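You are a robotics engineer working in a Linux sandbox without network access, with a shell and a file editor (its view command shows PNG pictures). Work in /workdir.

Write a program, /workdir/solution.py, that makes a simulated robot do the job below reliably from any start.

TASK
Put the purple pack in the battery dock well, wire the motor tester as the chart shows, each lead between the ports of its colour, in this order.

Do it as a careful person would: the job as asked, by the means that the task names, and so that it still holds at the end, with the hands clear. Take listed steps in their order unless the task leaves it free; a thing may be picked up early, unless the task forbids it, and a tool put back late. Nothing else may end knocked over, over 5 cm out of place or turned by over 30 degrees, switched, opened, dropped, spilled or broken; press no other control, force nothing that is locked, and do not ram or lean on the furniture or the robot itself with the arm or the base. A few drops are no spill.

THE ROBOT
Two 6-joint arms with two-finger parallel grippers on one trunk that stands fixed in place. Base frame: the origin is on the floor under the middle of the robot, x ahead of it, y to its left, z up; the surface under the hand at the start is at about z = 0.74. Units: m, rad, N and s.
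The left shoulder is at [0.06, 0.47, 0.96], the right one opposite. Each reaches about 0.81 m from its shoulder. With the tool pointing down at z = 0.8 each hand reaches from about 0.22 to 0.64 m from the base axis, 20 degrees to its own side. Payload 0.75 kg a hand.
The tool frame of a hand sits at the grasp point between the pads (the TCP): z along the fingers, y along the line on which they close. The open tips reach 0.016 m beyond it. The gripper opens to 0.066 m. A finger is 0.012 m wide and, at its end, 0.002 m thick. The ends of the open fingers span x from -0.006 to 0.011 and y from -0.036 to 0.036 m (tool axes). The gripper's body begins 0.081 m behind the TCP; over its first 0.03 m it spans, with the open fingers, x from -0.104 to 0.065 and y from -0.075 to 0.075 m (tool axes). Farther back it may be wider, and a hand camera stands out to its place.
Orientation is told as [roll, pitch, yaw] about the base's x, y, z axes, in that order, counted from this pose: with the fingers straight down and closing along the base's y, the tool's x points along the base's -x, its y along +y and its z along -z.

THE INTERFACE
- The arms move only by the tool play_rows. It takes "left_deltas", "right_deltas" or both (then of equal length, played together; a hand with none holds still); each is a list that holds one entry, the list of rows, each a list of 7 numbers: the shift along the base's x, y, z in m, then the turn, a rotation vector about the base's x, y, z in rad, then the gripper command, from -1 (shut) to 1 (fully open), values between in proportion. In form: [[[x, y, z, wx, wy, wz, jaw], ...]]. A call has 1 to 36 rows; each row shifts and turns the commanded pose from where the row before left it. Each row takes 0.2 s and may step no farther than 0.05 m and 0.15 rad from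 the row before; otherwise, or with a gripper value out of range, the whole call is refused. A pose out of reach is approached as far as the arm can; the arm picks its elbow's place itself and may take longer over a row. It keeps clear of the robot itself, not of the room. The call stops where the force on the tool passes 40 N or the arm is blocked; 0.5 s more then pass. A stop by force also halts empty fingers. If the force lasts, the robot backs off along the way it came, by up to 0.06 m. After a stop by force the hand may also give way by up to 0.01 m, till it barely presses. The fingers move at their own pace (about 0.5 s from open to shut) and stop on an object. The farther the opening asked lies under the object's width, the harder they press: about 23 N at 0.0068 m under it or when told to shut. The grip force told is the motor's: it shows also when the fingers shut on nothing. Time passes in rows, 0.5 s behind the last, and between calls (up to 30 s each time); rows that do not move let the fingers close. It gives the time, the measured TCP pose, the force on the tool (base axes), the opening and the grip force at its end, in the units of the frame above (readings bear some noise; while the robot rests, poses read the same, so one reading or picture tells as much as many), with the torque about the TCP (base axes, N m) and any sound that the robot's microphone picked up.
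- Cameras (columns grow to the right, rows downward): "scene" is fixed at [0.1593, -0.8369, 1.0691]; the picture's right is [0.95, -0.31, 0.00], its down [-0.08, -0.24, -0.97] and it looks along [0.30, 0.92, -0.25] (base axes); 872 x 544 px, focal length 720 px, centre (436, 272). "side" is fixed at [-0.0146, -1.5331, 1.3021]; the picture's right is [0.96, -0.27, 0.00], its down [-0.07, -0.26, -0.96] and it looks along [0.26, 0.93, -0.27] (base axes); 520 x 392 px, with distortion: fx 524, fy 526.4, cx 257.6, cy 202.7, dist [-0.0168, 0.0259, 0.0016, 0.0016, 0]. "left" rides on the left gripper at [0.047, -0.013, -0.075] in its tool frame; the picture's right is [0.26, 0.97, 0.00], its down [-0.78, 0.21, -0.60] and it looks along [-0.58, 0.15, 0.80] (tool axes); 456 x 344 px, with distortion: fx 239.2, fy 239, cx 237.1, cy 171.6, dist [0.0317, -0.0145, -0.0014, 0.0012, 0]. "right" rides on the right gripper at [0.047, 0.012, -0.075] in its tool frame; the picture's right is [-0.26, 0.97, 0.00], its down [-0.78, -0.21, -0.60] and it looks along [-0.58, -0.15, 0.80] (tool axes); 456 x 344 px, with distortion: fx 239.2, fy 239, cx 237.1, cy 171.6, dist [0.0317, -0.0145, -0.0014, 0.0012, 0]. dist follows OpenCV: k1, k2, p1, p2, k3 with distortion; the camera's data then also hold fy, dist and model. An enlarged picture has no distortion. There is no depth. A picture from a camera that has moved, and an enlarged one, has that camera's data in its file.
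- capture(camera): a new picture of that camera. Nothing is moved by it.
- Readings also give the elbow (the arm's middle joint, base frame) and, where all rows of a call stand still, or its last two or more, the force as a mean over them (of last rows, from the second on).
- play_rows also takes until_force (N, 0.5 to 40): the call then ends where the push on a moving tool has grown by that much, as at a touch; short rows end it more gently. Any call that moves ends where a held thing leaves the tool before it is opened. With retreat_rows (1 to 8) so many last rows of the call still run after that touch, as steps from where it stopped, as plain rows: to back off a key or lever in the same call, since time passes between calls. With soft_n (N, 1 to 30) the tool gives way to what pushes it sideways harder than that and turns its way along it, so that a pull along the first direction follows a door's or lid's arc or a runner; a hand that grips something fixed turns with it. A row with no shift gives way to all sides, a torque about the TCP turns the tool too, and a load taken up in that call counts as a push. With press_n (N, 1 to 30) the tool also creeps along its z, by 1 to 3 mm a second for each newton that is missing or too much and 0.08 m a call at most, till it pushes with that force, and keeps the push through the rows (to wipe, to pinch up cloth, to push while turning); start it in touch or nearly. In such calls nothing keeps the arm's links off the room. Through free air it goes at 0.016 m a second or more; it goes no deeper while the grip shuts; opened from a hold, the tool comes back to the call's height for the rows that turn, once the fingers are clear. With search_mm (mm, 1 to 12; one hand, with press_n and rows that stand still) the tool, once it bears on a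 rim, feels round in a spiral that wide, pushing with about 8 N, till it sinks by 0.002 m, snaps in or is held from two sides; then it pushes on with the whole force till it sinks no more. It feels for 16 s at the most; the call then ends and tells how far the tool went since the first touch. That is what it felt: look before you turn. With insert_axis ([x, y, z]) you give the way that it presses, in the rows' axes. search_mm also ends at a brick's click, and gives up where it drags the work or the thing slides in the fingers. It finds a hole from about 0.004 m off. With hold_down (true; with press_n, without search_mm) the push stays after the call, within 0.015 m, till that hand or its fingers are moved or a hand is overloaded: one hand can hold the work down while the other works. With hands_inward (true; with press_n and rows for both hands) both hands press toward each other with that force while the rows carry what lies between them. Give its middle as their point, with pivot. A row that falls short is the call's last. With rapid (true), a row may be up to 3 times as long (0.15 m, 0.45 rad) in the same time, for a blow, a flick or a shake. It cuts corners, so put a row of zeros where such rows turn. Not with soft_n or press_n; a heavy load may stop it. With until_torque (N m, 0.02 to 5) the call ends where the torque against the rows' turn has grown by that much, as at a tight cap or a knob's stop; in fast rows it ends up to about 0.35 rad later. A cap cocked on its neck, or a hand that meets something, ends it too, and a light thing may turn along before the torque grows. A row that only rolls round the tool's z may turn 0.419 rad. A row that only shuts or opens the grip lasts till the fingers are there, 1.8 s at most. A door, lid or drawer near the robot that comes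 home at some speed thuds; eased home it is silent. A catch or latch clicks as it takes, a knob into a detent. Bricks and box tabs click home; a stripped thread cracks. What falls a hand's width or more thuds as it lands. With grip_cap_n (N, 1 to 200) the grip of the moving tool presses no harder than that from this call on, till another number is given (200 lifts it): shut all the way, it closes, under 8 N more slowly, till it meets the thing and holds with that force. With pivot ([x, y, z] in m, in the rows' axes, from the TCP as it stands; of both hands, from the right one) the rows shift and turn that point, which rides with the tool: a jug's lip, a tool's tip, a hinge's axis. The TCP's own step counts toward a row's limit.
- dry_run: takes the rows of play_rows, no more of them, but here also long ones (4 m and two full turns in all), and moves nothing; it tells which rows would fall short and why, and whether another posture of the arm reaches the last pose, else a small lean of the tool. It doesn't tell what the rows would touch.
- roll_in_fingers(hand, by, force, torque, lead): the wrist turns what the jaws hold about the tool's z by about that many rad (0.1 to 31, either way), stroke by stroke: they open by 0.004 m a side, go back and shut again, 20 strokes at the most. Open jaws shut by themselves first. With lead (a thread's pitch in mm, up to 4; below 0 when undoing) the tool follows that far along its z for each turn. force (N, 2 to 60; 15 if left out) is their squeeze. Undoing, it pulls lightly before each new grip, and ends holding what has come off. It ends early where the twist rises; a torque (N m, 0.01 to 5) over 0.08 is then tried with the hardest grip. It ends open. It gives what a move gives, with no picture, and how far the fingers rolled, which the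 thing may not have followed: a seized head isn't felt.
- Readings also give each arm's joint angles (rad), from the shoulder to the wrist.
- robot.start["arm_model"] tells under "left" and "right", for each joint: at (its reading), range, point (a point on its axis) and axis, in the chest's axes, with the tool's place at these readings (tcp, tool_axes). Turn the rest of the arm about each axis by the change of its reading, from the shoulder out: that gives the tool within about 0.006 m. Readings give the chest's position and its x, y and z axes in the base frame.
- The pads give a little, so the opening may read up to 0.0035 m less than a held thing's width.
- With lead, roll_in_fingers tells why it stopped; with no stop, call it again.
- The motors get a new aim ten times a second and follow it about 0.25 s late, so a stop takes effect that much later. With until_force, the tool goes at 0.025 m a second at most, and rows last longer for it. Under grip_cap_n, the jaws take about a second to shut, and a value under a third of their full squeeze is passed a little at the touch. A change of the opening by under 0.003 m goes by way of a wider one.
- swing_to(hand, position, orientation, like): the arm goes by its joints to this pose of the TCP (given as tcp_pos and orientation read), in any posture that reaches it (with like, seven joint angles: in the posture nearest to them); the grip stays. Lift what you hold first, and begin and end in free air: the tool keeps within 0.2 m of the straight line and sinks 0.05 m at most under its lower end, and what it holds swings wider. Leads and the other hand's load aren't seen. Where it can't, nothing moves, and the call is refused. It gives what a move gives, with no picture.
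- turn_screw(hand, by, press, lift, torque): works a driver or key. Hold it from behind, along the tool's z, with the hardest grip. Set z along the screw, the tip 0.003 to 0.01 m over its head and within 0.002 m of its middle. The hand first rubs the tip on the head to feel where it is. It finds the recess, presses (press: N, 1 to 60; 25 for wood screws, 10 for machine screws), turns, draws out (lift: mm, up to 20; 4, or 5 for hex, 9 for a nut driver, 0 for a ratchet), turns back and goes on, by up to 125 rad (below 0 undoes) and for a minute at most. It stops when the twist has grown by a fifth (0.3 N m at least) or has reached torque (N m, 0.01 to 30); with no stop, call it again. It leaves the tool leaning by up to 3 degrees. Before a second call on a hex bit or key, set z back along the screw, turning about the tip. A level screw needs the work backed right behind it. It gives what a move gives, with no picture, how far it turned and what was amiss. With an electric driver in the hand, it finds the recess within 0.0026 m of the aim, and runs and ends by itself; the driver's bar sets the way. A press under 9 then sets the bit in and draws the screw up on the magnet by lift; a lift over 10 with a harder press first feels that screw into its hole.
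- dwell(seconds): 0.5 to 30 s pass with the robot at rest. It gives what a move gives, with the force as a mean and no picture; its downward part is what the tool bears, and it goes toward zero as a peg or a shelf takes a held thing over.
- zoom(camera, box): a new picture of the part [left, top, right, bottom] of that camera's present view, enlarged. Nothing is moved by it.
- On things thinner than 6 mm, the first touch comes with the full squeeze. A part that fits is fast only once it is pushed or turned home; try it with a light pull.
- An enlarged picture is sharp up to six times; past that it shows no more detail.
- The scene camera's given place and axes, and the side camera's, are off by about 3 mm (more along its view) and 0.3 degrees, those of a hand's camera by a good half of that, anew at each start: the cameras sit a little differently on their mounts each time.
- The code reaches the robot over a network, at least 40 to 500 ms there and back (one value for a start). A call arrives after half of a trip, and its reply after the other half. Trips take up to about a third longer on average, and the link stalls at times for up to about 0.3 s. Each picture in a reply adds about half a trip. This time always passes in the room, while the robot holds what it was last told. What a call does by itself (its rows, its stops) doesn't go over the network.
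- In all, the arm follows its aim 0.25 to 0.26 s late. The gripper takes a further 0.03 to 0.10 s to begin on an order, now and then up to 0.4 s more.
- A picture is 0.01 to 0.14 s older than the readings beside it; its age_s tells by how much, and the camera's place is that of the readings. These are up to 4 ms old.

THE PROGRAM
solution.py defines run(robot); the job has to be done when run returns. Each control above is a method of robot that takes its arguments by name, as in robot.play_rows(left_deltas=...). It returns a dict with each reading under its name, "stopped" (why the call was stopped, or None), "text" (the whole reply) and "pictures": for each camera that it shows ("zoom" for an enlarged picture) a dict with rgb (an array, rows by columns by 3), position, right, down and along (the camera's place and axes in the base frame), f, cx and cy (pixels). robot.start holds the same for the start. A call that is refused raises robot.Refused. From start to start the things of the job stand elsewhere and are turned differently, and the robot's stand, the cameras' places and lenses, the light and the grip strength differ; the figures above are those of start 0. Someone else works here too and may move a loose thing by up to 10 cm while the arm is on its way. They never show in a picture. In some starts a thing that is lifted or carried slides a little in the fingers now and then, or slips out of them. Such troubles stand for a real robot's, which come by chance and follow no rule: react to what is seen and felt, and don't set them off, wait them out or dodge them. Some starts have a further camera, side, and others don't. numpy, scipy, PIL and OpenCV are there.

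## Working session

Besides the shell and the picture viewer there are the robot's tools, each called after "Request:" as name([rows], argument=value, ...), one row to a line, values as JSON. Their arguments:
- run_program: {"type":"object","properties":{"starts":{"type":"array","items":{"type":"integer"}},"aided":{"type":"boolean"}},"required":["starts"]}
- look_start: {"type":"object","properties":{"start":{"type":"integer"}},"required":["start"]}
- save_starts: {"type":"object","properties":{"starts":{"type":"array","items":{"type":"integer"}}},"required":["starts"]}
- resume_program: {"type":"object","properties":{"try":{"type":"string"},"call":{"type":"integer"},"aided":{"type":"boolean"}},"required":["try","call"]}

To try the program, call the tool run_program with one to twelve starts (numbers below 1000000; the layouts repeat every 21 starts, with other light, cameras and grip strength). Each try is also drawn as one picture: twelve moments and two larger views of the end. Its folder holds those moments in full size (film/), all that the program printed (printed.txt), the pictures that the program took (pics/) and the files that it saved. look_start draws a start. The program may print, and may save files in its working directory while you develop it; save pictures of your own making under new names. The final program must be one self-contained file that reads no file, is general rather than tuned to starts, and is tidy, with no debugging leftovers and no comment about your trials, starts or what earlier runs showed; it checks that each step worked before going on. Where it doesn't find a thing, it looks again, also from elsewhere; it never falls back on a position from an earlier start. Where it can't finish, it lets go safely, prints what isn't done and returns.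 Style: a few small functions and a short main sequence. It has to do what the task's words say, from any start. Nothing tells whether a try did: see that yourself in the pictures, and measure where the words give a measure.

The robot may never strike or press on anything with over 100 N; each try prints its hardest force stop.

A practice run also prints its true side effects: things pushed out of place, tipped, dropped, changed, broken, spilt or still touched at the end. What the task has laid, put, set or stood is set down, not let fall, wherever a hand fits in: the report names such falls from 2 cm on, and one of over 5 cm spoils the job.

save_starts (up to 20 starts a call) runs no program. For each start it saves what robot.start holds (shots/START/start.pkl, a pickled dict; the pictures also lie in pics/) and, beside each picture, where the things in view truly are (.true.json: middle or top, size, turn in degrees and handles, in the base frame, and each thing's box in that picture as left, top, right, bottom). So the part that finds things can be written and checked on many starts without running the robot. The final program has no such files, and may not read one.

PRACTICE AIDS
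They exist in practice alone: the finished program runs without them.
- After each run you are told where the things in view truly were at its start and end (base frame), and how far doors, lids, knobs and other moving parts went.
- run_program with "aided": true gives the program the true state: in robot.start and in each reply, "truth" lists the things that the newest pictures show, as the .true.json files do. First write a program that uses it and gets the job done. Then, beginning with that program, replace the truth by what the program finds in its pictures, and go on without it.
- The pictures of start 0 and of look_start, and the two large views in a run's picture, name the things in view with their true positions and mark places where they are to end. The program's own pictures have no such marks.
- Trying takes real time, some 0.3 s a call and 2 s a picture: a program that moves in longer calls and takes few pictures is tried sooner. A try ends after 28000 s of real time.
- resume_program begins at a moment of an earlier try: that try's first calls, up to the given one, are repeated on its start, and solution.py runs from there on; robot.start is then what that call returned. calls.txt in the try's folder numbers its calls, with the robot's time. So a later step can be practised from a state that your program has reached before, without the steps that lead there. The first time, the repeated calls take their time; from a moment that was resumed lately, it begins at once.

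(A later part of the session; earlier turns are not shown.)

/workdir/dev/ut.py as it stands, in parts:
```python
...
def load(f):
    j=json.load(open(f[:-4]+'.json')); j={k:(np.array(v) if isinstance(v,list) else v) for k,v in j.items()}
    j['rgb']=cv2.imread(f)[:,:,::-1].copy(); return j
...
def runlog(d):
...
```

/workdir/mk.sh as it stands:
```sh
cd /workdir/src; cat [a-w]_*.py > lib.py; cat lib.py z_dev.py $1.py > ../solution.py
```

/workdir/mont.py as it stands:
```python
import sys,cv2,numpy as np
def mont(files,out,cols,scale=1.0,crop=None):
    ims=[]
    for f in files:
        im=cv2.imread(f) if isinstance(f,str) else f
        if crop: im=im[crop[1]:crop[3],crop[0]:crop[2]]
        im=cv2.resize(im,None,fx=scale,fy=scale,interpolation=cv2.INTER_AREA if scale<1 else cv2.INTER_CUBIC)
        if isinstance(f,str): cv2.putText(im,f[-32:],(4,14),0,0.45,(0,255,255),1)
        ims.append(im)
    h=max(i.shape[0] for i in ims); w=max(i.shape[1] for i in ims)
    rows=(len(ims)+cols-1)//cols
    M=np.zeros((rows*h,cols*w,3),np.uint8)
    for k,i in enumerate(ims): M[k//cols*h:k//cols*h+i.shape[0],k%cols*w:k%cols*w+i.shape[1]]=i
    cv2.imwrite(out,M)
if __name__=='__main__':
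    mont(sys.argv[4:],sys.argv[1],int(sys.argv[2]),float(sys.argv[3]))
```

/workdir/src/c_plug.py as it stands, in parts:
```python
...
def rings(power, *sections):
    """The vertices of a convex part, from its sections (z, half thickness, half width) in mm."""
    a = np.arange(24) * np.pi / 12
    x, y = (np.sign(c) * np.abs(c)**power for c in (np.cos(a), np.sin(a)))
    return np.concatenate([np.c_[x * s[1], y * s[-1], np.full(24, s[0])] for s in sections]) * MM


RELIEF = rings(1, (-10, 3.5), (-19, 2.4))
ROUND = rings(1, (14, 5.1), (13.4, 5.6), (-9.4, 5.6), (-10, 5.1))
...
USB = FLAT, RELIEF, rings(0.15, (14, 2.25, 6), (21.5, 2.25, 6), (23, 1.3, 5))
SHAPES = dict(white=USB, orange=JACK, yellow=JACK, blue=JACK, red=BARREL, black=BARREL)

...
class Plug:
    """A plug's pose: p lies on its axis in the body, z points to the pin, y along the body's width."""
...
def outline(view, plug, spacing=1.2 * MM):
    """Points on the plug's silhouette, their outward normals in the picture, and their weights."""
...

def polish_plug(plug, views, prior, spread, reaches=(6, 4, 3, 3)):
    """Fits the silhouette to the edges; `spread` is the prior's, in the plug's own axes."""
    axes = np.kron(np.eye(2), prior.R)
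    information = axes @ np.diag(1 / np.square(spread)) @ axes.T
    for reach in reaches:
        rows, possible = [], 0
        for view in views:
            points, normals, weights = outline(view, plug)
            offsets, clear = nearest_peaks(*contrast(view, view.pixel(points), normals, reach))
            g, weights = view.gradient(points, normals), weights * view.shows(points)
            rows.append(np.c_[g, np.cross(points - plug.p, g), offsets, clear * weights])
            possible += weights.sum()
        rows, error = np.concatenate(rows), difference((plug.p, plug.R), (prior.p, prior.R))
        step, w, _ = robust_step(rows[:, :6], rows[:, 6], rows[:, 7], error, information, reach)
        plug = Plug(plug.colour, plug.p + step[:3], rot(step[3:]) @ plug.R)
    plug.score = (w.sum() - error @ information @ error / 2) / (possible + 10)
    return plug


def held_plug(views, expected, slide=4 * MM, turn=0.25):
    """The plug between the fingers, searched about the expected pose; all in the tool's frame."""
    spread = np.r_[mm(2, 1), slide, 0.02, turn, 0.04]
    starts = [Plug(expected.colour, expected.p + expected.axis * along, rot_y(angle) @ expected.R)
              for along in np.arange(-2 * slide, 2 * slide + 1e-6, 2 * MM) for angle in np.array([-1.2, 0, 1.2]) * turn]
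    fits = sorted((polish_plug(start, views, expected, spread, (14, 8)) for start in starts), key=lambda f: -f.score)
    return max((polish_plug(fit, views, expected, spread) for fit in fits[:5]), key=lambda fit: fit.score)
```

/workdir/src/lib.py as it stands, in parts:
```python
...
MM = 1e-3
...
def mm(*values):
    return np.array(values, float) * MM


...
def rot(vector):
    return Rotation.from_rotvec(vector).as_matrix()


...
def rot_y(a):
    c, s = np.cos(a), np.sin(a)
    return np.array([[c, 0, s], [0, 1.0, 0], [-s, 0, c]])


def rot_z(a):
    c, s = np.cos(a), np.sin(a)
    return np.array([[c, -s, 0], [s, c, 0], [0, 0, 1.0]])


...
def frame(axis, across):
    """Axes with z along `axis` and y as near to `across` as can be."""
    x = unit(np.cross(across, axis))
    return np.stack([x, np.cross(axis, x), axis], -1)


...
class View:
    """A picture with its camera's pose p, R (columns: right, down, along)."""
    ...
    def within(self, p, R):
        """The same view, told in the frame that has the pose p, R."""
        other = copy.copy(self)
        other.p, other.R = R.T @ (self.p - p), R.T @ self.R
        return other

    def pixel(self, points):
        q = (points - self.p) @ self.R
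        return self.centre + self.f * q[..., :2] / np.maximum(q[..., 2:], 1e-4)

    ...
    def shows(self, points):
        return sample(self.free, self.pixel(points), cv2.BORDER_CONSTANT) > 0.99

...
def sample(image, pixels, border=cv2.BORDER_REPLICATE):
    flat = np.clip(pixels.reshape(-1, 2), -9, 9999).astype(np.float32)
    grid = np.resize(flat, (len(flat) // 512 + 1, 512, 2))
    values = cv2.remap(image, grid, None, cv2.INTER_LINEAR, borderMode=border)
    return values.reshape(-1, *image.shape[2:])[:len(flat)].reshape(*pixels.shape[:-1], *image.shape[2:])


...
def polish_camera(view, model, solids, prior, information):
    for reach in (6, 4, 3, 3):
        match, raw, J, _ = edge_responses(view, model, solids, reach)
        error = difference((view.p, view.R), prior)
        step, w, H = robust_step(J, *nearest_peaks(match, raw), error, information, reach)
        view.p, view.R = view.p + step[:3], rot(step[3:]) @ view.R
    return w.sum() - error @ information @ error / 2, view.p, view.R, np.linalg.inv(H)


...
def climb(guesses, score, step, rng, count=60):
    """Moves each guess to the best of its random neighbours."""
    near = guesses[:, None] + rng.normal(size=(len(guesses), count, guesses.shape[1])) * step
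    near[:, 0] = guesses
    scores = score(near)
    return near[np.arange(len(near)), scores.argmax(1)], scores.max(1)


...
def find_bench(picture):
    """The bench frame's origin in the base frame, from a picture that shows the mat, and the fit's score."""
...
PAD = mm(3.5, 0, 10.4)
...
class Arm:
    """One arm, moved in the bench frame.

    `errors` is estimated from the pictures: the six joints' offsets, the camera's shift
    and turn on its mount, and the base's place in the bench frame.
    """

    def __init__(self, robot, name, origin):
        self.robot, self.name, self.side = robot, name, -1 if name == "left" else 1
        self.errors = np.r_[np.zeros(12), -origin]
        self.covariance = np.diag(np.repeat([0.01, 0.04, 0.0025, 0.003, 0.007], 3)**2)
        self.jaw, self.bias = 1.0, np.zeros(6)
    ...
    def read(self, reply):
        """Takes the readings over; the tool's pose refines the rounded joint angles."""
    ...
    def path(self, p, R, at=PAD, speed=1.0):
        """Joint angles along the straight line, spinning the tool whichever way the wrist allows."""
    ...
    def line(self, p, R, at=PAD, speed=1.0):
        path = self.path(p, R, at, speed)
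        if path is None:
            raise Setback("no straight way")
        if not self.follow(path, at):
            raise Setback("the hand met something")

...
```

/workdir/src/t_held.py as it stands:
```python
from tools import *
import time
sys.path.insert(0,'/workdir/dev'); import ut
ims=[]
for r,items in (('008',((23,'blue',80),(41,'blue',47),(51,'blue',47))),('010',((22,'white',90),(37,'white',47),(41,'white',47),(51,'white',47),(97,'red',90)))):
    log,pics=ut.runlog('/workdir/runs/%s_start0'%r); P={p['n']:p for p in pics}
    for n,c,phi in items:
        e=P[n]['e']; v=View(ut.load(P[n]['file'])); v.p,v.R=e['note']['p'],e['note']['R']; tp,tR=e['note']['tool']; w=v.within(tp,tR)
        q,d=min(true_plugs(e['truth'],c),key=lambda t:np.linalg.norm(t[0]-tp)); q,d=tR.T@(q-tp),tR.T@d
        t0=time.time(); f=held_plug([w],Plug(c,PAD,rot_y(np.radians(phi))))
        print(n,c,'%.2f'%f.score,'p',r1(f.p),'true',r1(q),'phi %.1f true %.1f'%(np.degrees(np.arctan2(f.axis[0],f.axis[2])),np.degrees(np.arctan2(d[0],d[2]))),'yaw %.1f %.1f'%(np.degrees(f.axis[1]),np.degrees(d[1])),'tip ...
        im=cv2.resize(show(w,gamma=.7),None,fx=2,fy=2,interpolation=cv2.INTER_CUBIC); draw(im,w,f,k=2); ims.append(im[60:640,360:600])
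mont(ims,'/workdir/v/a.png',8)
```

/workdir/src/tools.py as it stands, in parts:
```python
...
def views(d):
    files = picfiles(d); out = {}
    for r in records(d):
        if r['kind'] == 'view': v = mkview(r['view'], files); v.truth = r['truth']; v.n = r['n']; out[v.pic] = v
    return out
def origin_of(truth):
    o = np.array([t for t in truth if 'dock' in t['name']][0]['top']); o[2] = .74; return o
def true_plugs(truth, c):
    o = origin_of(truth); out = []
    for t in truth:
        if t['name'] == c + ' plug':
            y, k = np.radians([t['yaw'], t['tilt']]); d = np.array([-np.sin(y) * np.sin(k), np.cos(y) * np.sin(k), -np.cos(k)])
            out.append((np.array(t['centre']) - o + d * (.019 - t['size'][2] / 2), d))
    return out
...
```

View /workdir/v/a.png

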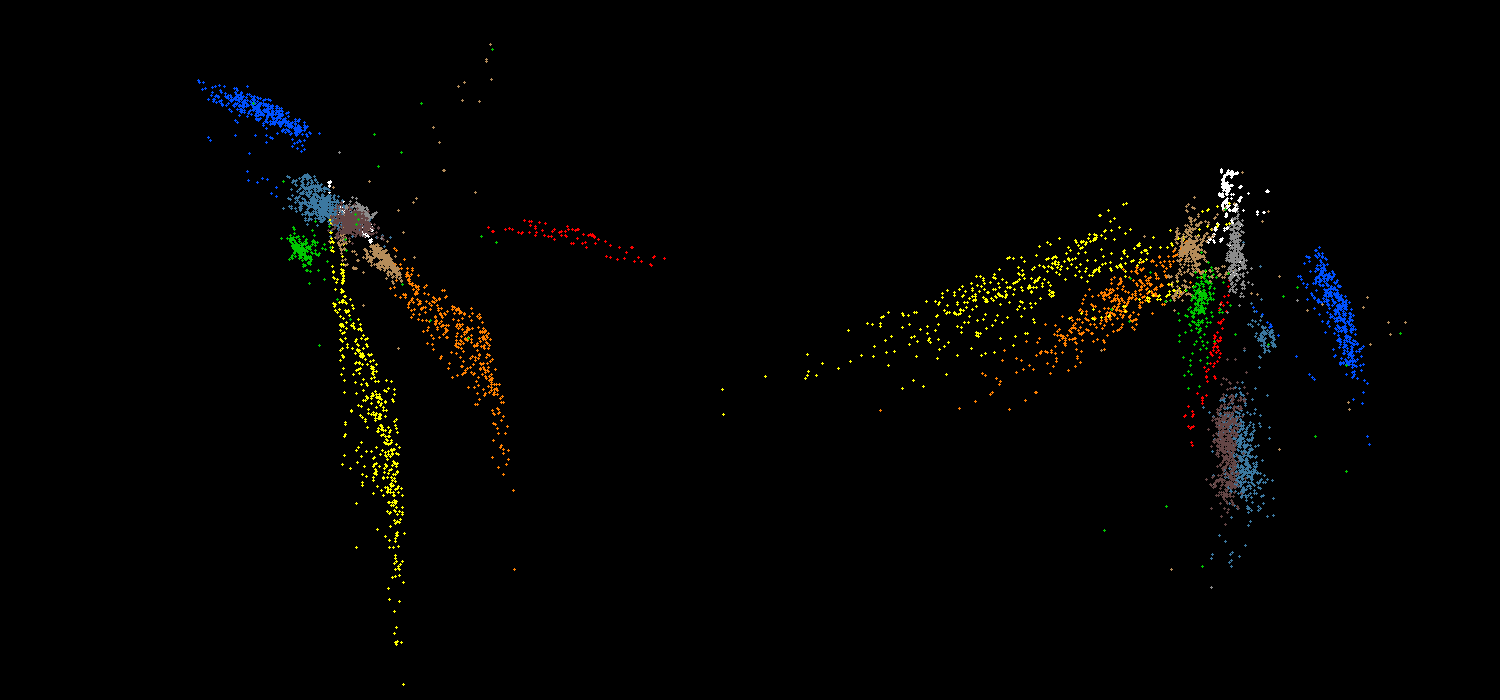

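```bash
cd /workdir/src; sed -i 's/\[a-w\]_/[a-h]_/' tools.py ../mk.sh; python3 t_held.py
```

```text
23 blue 0.44 p [ 5.2 -0.3 11.2] true [ 3.3 -0.6 11.7] phi 74.9 true 81.2 yaw 0.8 -1.3 tip err [1.2 1.3 2.6] 0.4s
41 blue 0.31 p [ 4.9 -0.1  8.5] true [ 5.  -0.9  8.4] phi 47.7 true 49.8 yaw 0.7 0.4 tip err [-0.8  0.8  0.9] 0.4s
51 blue 0.32 p [ 5.2 -0.8  8.6] true [ 4.4 -0.4  8.7] phi 51.6 true 50.3 yaw -0.2 0.3 tip err [ 1.2 -0.6 -0.6] 0.4s
22 white 0.45 p [ 2.5  0.  12.2] true [ 2.6 -0.1 12.9] phi 90.2 true 89.7 yaw -0.1 -0.1 tip err [-0.1  0.1 -0.9] 0.4s
37 white 0.52 p [ 5.2 -0.6  7.2] true [ 5.3 -0.9  7.6] phi 45.1 true 47.7 yaw 0.3 -0.1 tip err [-0.9  0.4  0.4] 0.4s
41 white 0.49 p [ 5.  -0.6  7.7] true [ 5.1 -0.6  7.7] phi 46.0 true 47.5 yaw 0.2 0.0 tip err [-0.5  0.1  0.5] 0.4s
51 white 0.52 p [ 5.2 -0.5  7.5] true [ 4.9 -0.1  8.1] phi 45.7 true 47.9 yaw 0.3 -0.1 tip err [-0.3 -0.2  0.1] 0.4s
97 red 0.35 p [ 2.5 -0.3  9.2] true [ 1.5 -0.4 10.3] phi 92.4 true 90.0 yaw -0.1 0.4 tip err [ 0.9 -0.1 -2.1] 0.4s
```

View /workdir/v/a.png

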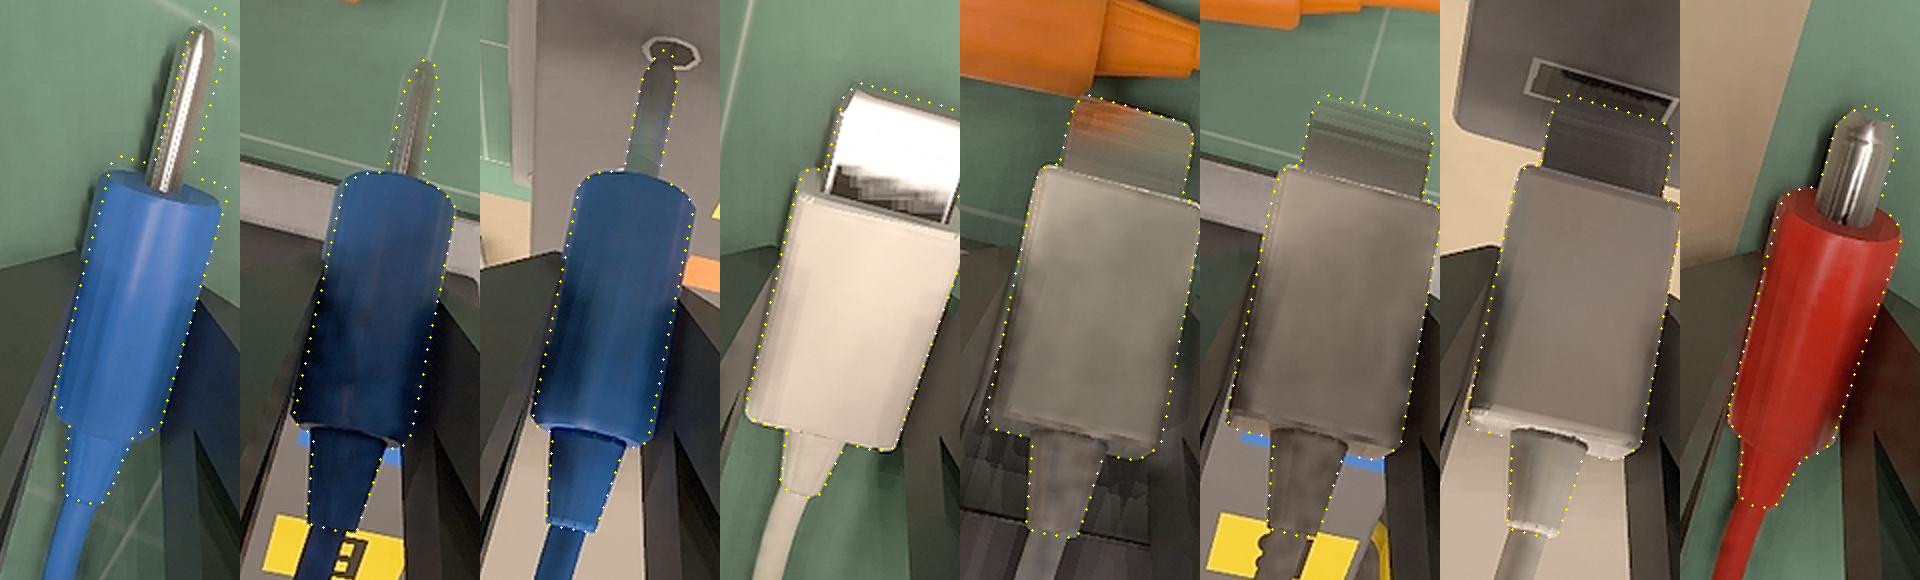

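```bash
cd /workdir/src; python3 - <<'E'
s=open('c_plug.py').read()
old=s[s.index("def held_plug("):]
new='''def edge_field(view):
    """How clearly each pixel lies on an edge, as a vector at twice the angle of the edge's normal."""
    steps = [cv2.Sobel(view.log, cv2.CV_32F, *order, ksize=1) for order in ((1, 0), (0, 1))]
    dx, dy = (step - 0.6 * step.mean(2, keepdims=True) for step in steps)
    energy = (dx * dx + dy * dy).sum(2) + 0.06**2
    return np.dstack([(dx * dx - dy * dy).sum(2), 2 * (dx * dy).sum(2)]) * (view.free / energy)[..., None]


def fit_plug(views, expected, spread):
    """The best outline fit near the expected pose; `spread` is its uncertainty in the plug's own axes."""
    rng, fields = np.random.default_rng(0), [edge_field(view) for view in views]
    outlines = [outline(view, expected) for view in views]

    def poses(guesses):
        steps = guesses.reshape(-1, 6) * spread
        return expected.p + steps[:, :3] @ expected.R.T, expected.R @ rot(steps[:, 3:])

    def score(guesses, blur):
        (p, R), total = poses(guesses), 0
        for view, edges, (points, normals, weights) in zip(views, fields, outlines):
            places = p[:, None] + (points - expected.p) @ expected.R @ R.transpose(0, 2, 1)
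            soft = cv2.GaussianBlur(edges, (0, 0), max(blur * view.f / np.linalg.norm(expected.p - view.p), 0.5))
            wanted = np.c_[normals[:, 0]**2 - normals[:, 1]**2, 2 * normals[:, 0] * normals[:, 1]]
            total += np.maximum((sample(soft, view.pixel(places)) * wanted).sum(2), 0) @ weights
        return total.reshape(guesses.shape[:-1]) - (guesses**2).sum(-1) / 4

    guesses = rng.normal(size=(4000, 6))
    guesses = guesses[np.argsort(-score(guesses, 0.4 * MM))[:30]]
    for k in range(7):
        guesses, scores = climb(guesses, lambda g: score(g, 0.35 * MM * 0.8**k), 0.3 * 0.72**k, rng)
    starts = [Plug(expected.colour, p, R) for p, R in zip(*poses(guesses[np.argsort(-scores)[:6]]))]
    return max((polish_plug(start, views, expected, spread) for start in starts), key=lambda fit: fit.score)


'''
s=s.replace(old,new).replace("def polish_plug(plug, views, prior, spread, reaches=(6, 4, 3, 3)):","def polish_plug(plug, views, prior, spread):").replace("    for reach in reaches:\n        rows, possible","    for reach in (6, 4, 3, 3):\n        rows, possible")
open('c_plug.py','w').write(s)
s=open('t_held.py').read().replace("held_plug([w],Plug(c,PAD,rot_y(np.radians(phi))))","fit_plug([w],Plug(c,PAD,rot_y(np.radians(phi))),np.r_[mm(2,1,4),.02,.25,.04])")
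open('t_held.py','w').write(s)
E
cat > t_shape.py <<'E'
from tools import *
from scipy.optimize import minimize
sys.path.insert(0,'/workdir/dev'); import ut
D=[]
for r,items in (('008',((23,'blue',80),(41,'blue',47),(51,'blue',47))),('010',((22,'white',90),(37,'white',47),(41,'white',47),(51,'white',47),(97,'red',90)))):
    log,pics=ut.runlog('/workdir/runs/%s_start0'%r); P={p['n']:p for p in pics}
    for n,c,phi in items:
        e=P[n]['e']; v=View(ut.load(P[n]['file'])); v.p,v.R=e['note']['p'],e['note']['R']; tp,tR=e['note']['tool']; w=v.within(tp,tR)
        q,d=min(true_plugs(e['truth'],c),key=lambda t:np.linalg.norm(t[0]-tp)); q,d=tR.T@(q-tp),tR.T@d
        D.append((w,Plug(c,q,frame(d,Y))))
g=dict(r=5.5,cf=.3,cb=.6,back=-10,r1=3.5,r2=2.4,tail=-19,jr=1.6,jt=25,je=.6,br=2.75,bt=21.3,be=1.4,ut=4.5,uw=8,up=.3,ucf=.3,pt=2.25,pw=6,pe=21.5,pet=1.3,pew=5,jl=28,bl=23,ul=23)
def build(g):
    globals().update(g)
    REL=rings(1,(back,r1),(tail,r2)); RO=rings(1,(14,r-cf),(14-cf,r),(back+cb,r),(back,r-cb)); FL=rings(up,(14,ut-ucf,uw-ucf),(14-ucf,ut,uw),(back+cb,ut,uw),(back,ut-cb,uw-cb))
    SHAPES.update(blue=(RO,REL,rings(1,(14,jr),(jt,jr),(jl,je))),red=(RO,REL,rings(1,(14,br),(bt,br),(bl,be))),white=(FL,REL,rings(.15,(14,pt,pw),(pe,pt,pw),(ul,pet,pew))))
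sp=np.r_[mm(.5,.5,.5),.012,.012,.03]
cur=[fit_plug([w],p,sp) for w,p in D]
def tot(g):
    build(g); f=[polish_plug(c,[w],p,sp) for c,(w,p) in zip(cur,D)]; return sum(x.score for x in f),f
for it,st in enumerate((.3,.2,.1,.1,.05)):
    best,cur=tot(g)
    for k in g:
        for s in (1,-1):
            h=dict(g); h[k]+=s*st*(.3 if k=='up' else 2 if k in('jt','bt','pe') else 1)
            if k in('cf','cb','ucf','up') and h[k]<.02: continue
            v,f=tot(h)
            if v>best+.002: best,g,cur=v,h,f; break
    print('%.2f'%best,{k:round(v,2) for k,v in g.items()})
print([round(c.score,2) for c in cur])
E
time python3 t_shape.py
```

```text
3.89 {'r': 5.8, 'cf': 0.6, 'cb': 0.6, 'back': -10, 'r1': 3.8, 'r2': 2.4, 'tail': -18.7, 'jr': 1.9, 'jt': 25, 'je': 0.6, 'br': 3.05, 'bt': 21.9, 'be': 1.4, 'ut': 4.8, 'uw': 8, 'up': 0.3, 'ucf': 0.3, 'pt': 2.25, 'pw': 6, 'pe': 21.5, 'pet': 1.0, 'pew': 5, 'jl': 28, 'bl': 23, 'ul': 23}
4.11 {'r': 6.0, 'cf': 0.6, 'cb': 0.8, 'back': -10, 'r1': 3.8, 'r2': 2.4, 'tail': -18.9, 'jr': 1.7, 'jt': 25.4, 'je': 0.6, 'br': 2.85, 'bt': 21.9, 'be': 1.4, 'ut': 4.8, 'uw': 8, 'up': 0.3, 'ucf': 0.3, 'pt': 2.25, 'pw': 6, 'pe': 21.5, 'pet': 1.0, 'pew': 5, 'jl': 27.8, 'bl': 23, 'ul': 23}
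4.32 {'r': 5.9, 'cf': 0.6, 'cb': 0.9, 'back': -10, 'r1': 3.7, 'r2': 2.4, 'tail': -18.9, 'jr': 1.7, 'jt': 25.6, 'je': 0.7, 'br': 2.75, 'bt': 22.1, 'be': 1.4, 'ut': 4.8, 'uw': 8, 'up': 0.27, 'ucf': 0.4, 'pt': 2.25, 'pw': 6, 'pe': 21.5, 'pet': 1.0, 'pew': 5, 'jl': 27.8, 'bl': 23.1, 'ul': 23}
4.33 {'r': 5.9, 'cf': 0.6, 'cb': 0.9, 'back': -10, 'r1': 3.7, 'r2': 2.4, 'tail': -18.9, 'jr': 1.7, 'jt': 25.8, 'je': 0.7, 'br': 2.75, 'bt': 22.1, 'be': 1.4, 'ut': 4.8, 'uw': 8, 'up': 0.27, 'ucf': 0.4, 'pt': 2.25, 'pw': 6, 'pe': 21.5, 'pet': 1.0, 'pew': 5, 'jl': 27.8, 'bl': 23.1, 'ul': 23}
4.41 {'r': 5.9, 'cf': 0.6, 'cb': 0.9, 'back': -10, 'r1': 3.75, 'r2': 2.35, 'tail': -18.95, 'jr': 1.75, 'jt': 25.9, 'je': 0.7, 'br': 2.75, 'bt': 22.2, 'be': 1.4, 'ut': 4.85, 'uw': 8, 'up': 0.27, 'ucf': 0.4, 'pt': 2.3, 'pw': 6, 'pe': 21.5, 'pet': 1.0, 'pew': 5, 'jl': 27.8, 'bl': 23.1, 'ul': 23}
[0.56, 0.54, 0.62, 0.47, 0.61, 0.6, 0.57, 0.43]
real	0m33.084s
user	0m32.974s
sys	0m0.328s
```

```bash
cd /workdir/src; python3 - <<'E'
s=open('c_plug.py').read()
old=s[s.index("RELIEF = rings"):s.index("SHAPES = dict")]
new='''RELIEF = rings(1, (-10, 3.75), (-19, 2.35))
ROUND = rings(1, (14, 5.3), (13.4, 5.9), (-9.1, 5.9), (-10, 5))
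FLAT = rings(0.27, (14, 4.4, 7.6), (13.6, 4.8, 8), (-9.1, 4.8, 8), (-10, 3.9, 7.1))
JACK = ROUND, RELIEF, rings(1, (14, 1.75), (25.9, 1.75), (27.9, 0.7))
BARREL = ROUND, RELIEF, rings(1, (14, 2.75), (21.8, 2.75), (23, 1.5))
USB = FLAT, RELIEF, rings(0.15, (14, 2.25, 6), (21.5, 2.25, 6), (23, 1, 5))
'''
open('c_plug.py','w').write(s.replace(old,new))
E
python3 t_held.py
```

```text
23 blue 0.55 p [ 3.5 -0.4 11.9] true [ 3.3 -0.6 11.7] phi 82.0 true 81.2 yaw -1.2 -1.3 tip err [ 0.2  0.2 -0.1] 0.3s
41 blue 0.55 p [ 4.8 -0.3  8.8] true [ 5.  -0.9  8.4] phi 48.8 true 49.8 yaw -0.1 0.4 tip err [-0.5  0.3  0.7] 0.3s
51 blue 0.63 p [ 5.1 -0.8  8.7] true [ 4.4 -0.4  8.7] phi 49.1 true 50.3 yaw 0.0 0.3 tip err [ 0.4 -0.5  0.4] 0.3s
22 white 0.46 p [ 1.5  0.1 13.3] true [ 2.6 -0.1 12.9] phi 92.0 true 89.7 yaw -0.3 -0.1 tip err [-1.1  0.1 -0.5] 0.3s
37 white 0.61 p [ 4.6 -0.5  7.9] true [ 5.3 -0.9  7.6] phi 47.9 true 47.7 yaw -0.1 -0.1 tip err [-0.6  0.4  0.2] 0.3s
41 white 0.55 p [ 4.6 -0.5  8.2] true [ 5.1 -0.6  7.7] phi 45.8 true 47.5 yaw 0.3 0.0 tip err [-0.9  0.2  1. ] 0.3s
51 white 0.56 p [ 4.8 -0.5  8. ] true [ 4.9 -0.1  8.1] phi 47.8 true 47.9 yaw 0.0 -0.1 tip err [-0.2 -0.3 -0. ] 0.3s
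97 red 0.43 p [ 2.  -0.3 10.1] true [ 1.5 -0.4 10.3] phi 90.9 true 90.0 yaw 0.1 0.4 tip err [ 0.4 -0.  -0.6] 0.3s
```

View /workdir/v/a.png

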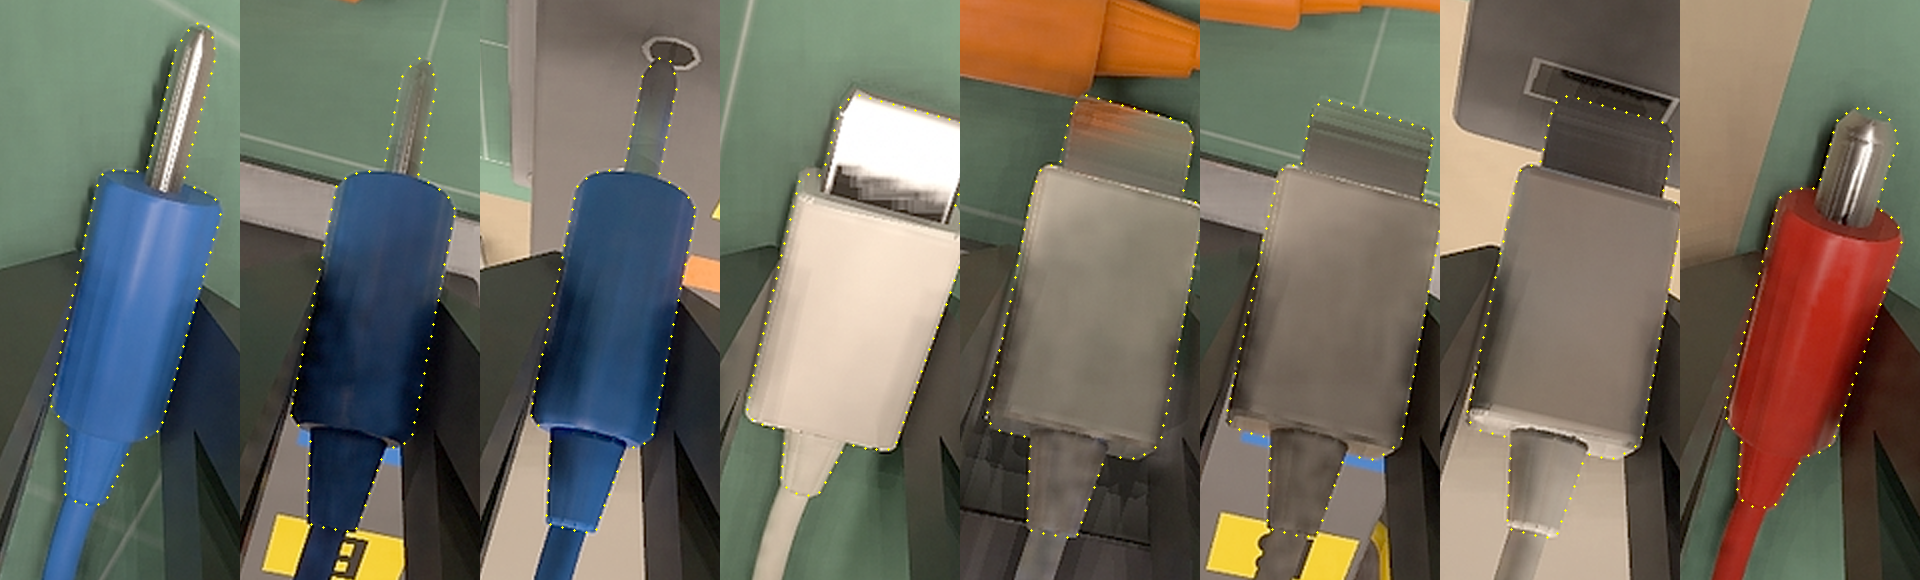

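```bash
cd /workdir/src; python3 - <<'E'
from tools import *
ims=[]
for d in ('012_38','012_29','012_35','012_28'):
    V=views(d); t=[t for t in V[12].truth if 'pack' in t['name']][0]; c=np.array(t['centre'])-origin_of(V[12].truth); c[2]=.025; R=rot_z(np.radians(t['yaw']))
    v=max(V.values(),key=lambda v:v.shows(c+mm((0,40,0),(0,-40,0),(20,0,0),(-20,0,0))@R.T).sum()/np.linalg.norm(v.p-c)**.5)
    xs,ys=np.arange(-32,32,.15),np.arange(56,-56,-.15); P=np.stack(np.broadcast_arrays(xs[None],ys[:,None],0),-1)*MM@R.T+c
    im=sample(v.rgb,v.pixel(P))[:,:,::-1].copy()
    for y in range(-50,51,10):
        cv2.putText(im,str(y),(0,int((56-y)/.15)+4),0,.4,(0,255,255),1)
        for x in range(-30,31,10): cv2.circle(im,(int((x+32)/.15),int((56-y)/.15)),1,(255,255,0),-1)
    ims.append(im)
cv2.imwrite('../v/a.png',np.hstack(ims))
E
```

```text
(no output)
```

View /workdir/v/a.png

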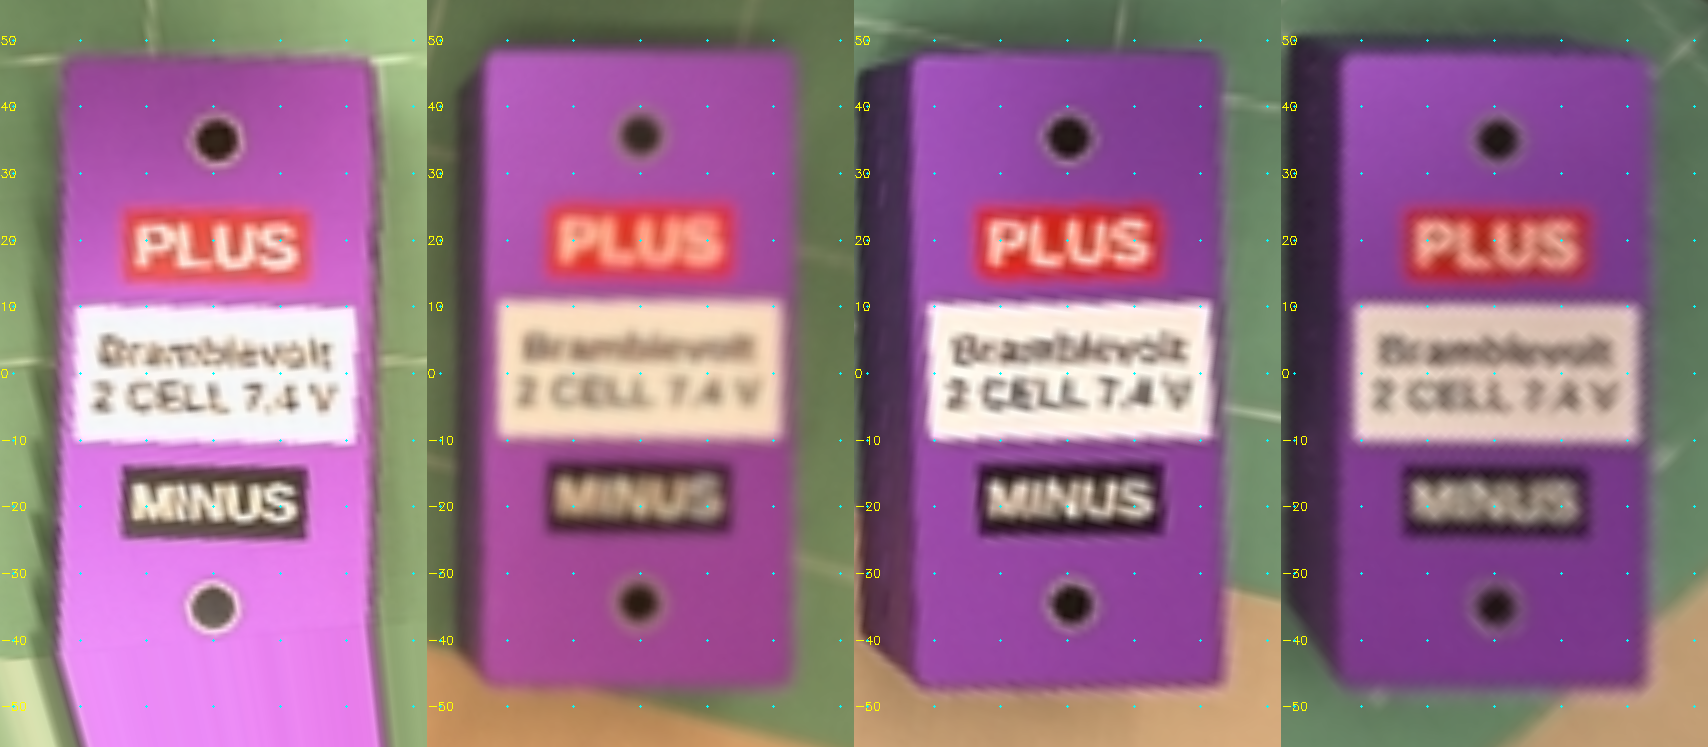

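```bash
cd /workdir/src; python3 - <<'E'
from tools import *
ims=[]
for s in (0,1,3,7,8,11,12,14):
    st=pickle.load(open(f'../shots/{s}/start.pkl','rb')); o,sc=find_bench(st['pictures']['scene']); v=View(st['pictures']['scene']).within(o,np.eye(3))
    xs,ys=np.arange(300,-330,-1.5),np.arange(700,-330,-1.5); P=np.stack(np.broadcast_arrays(xs[:,None],ys[None],0),-1)*MM
    im=sample(v.rgb,v.pixel(P),cv2.BORDER_CONSTANT)[:,:,::-1].copy()
    for x in (100,150,200): cv2.line(im,(0,int((300-x)/1.5)),(999,int((300-x)/1.5)),(255,255,0),1)
    for y in (-200,0,200,400,600): cv2.putText(im,'|%d'%y,(int((700-y)/1.5)-2,12),0,.45,(0,0,255),1)
    cv2.putText(im,'%d'%s,(5,400),0,.7,(0,255,255),2); ims.append(im)
mont(ims,'../v/a.png',4,.7)
E
```

```text
(no output)
```

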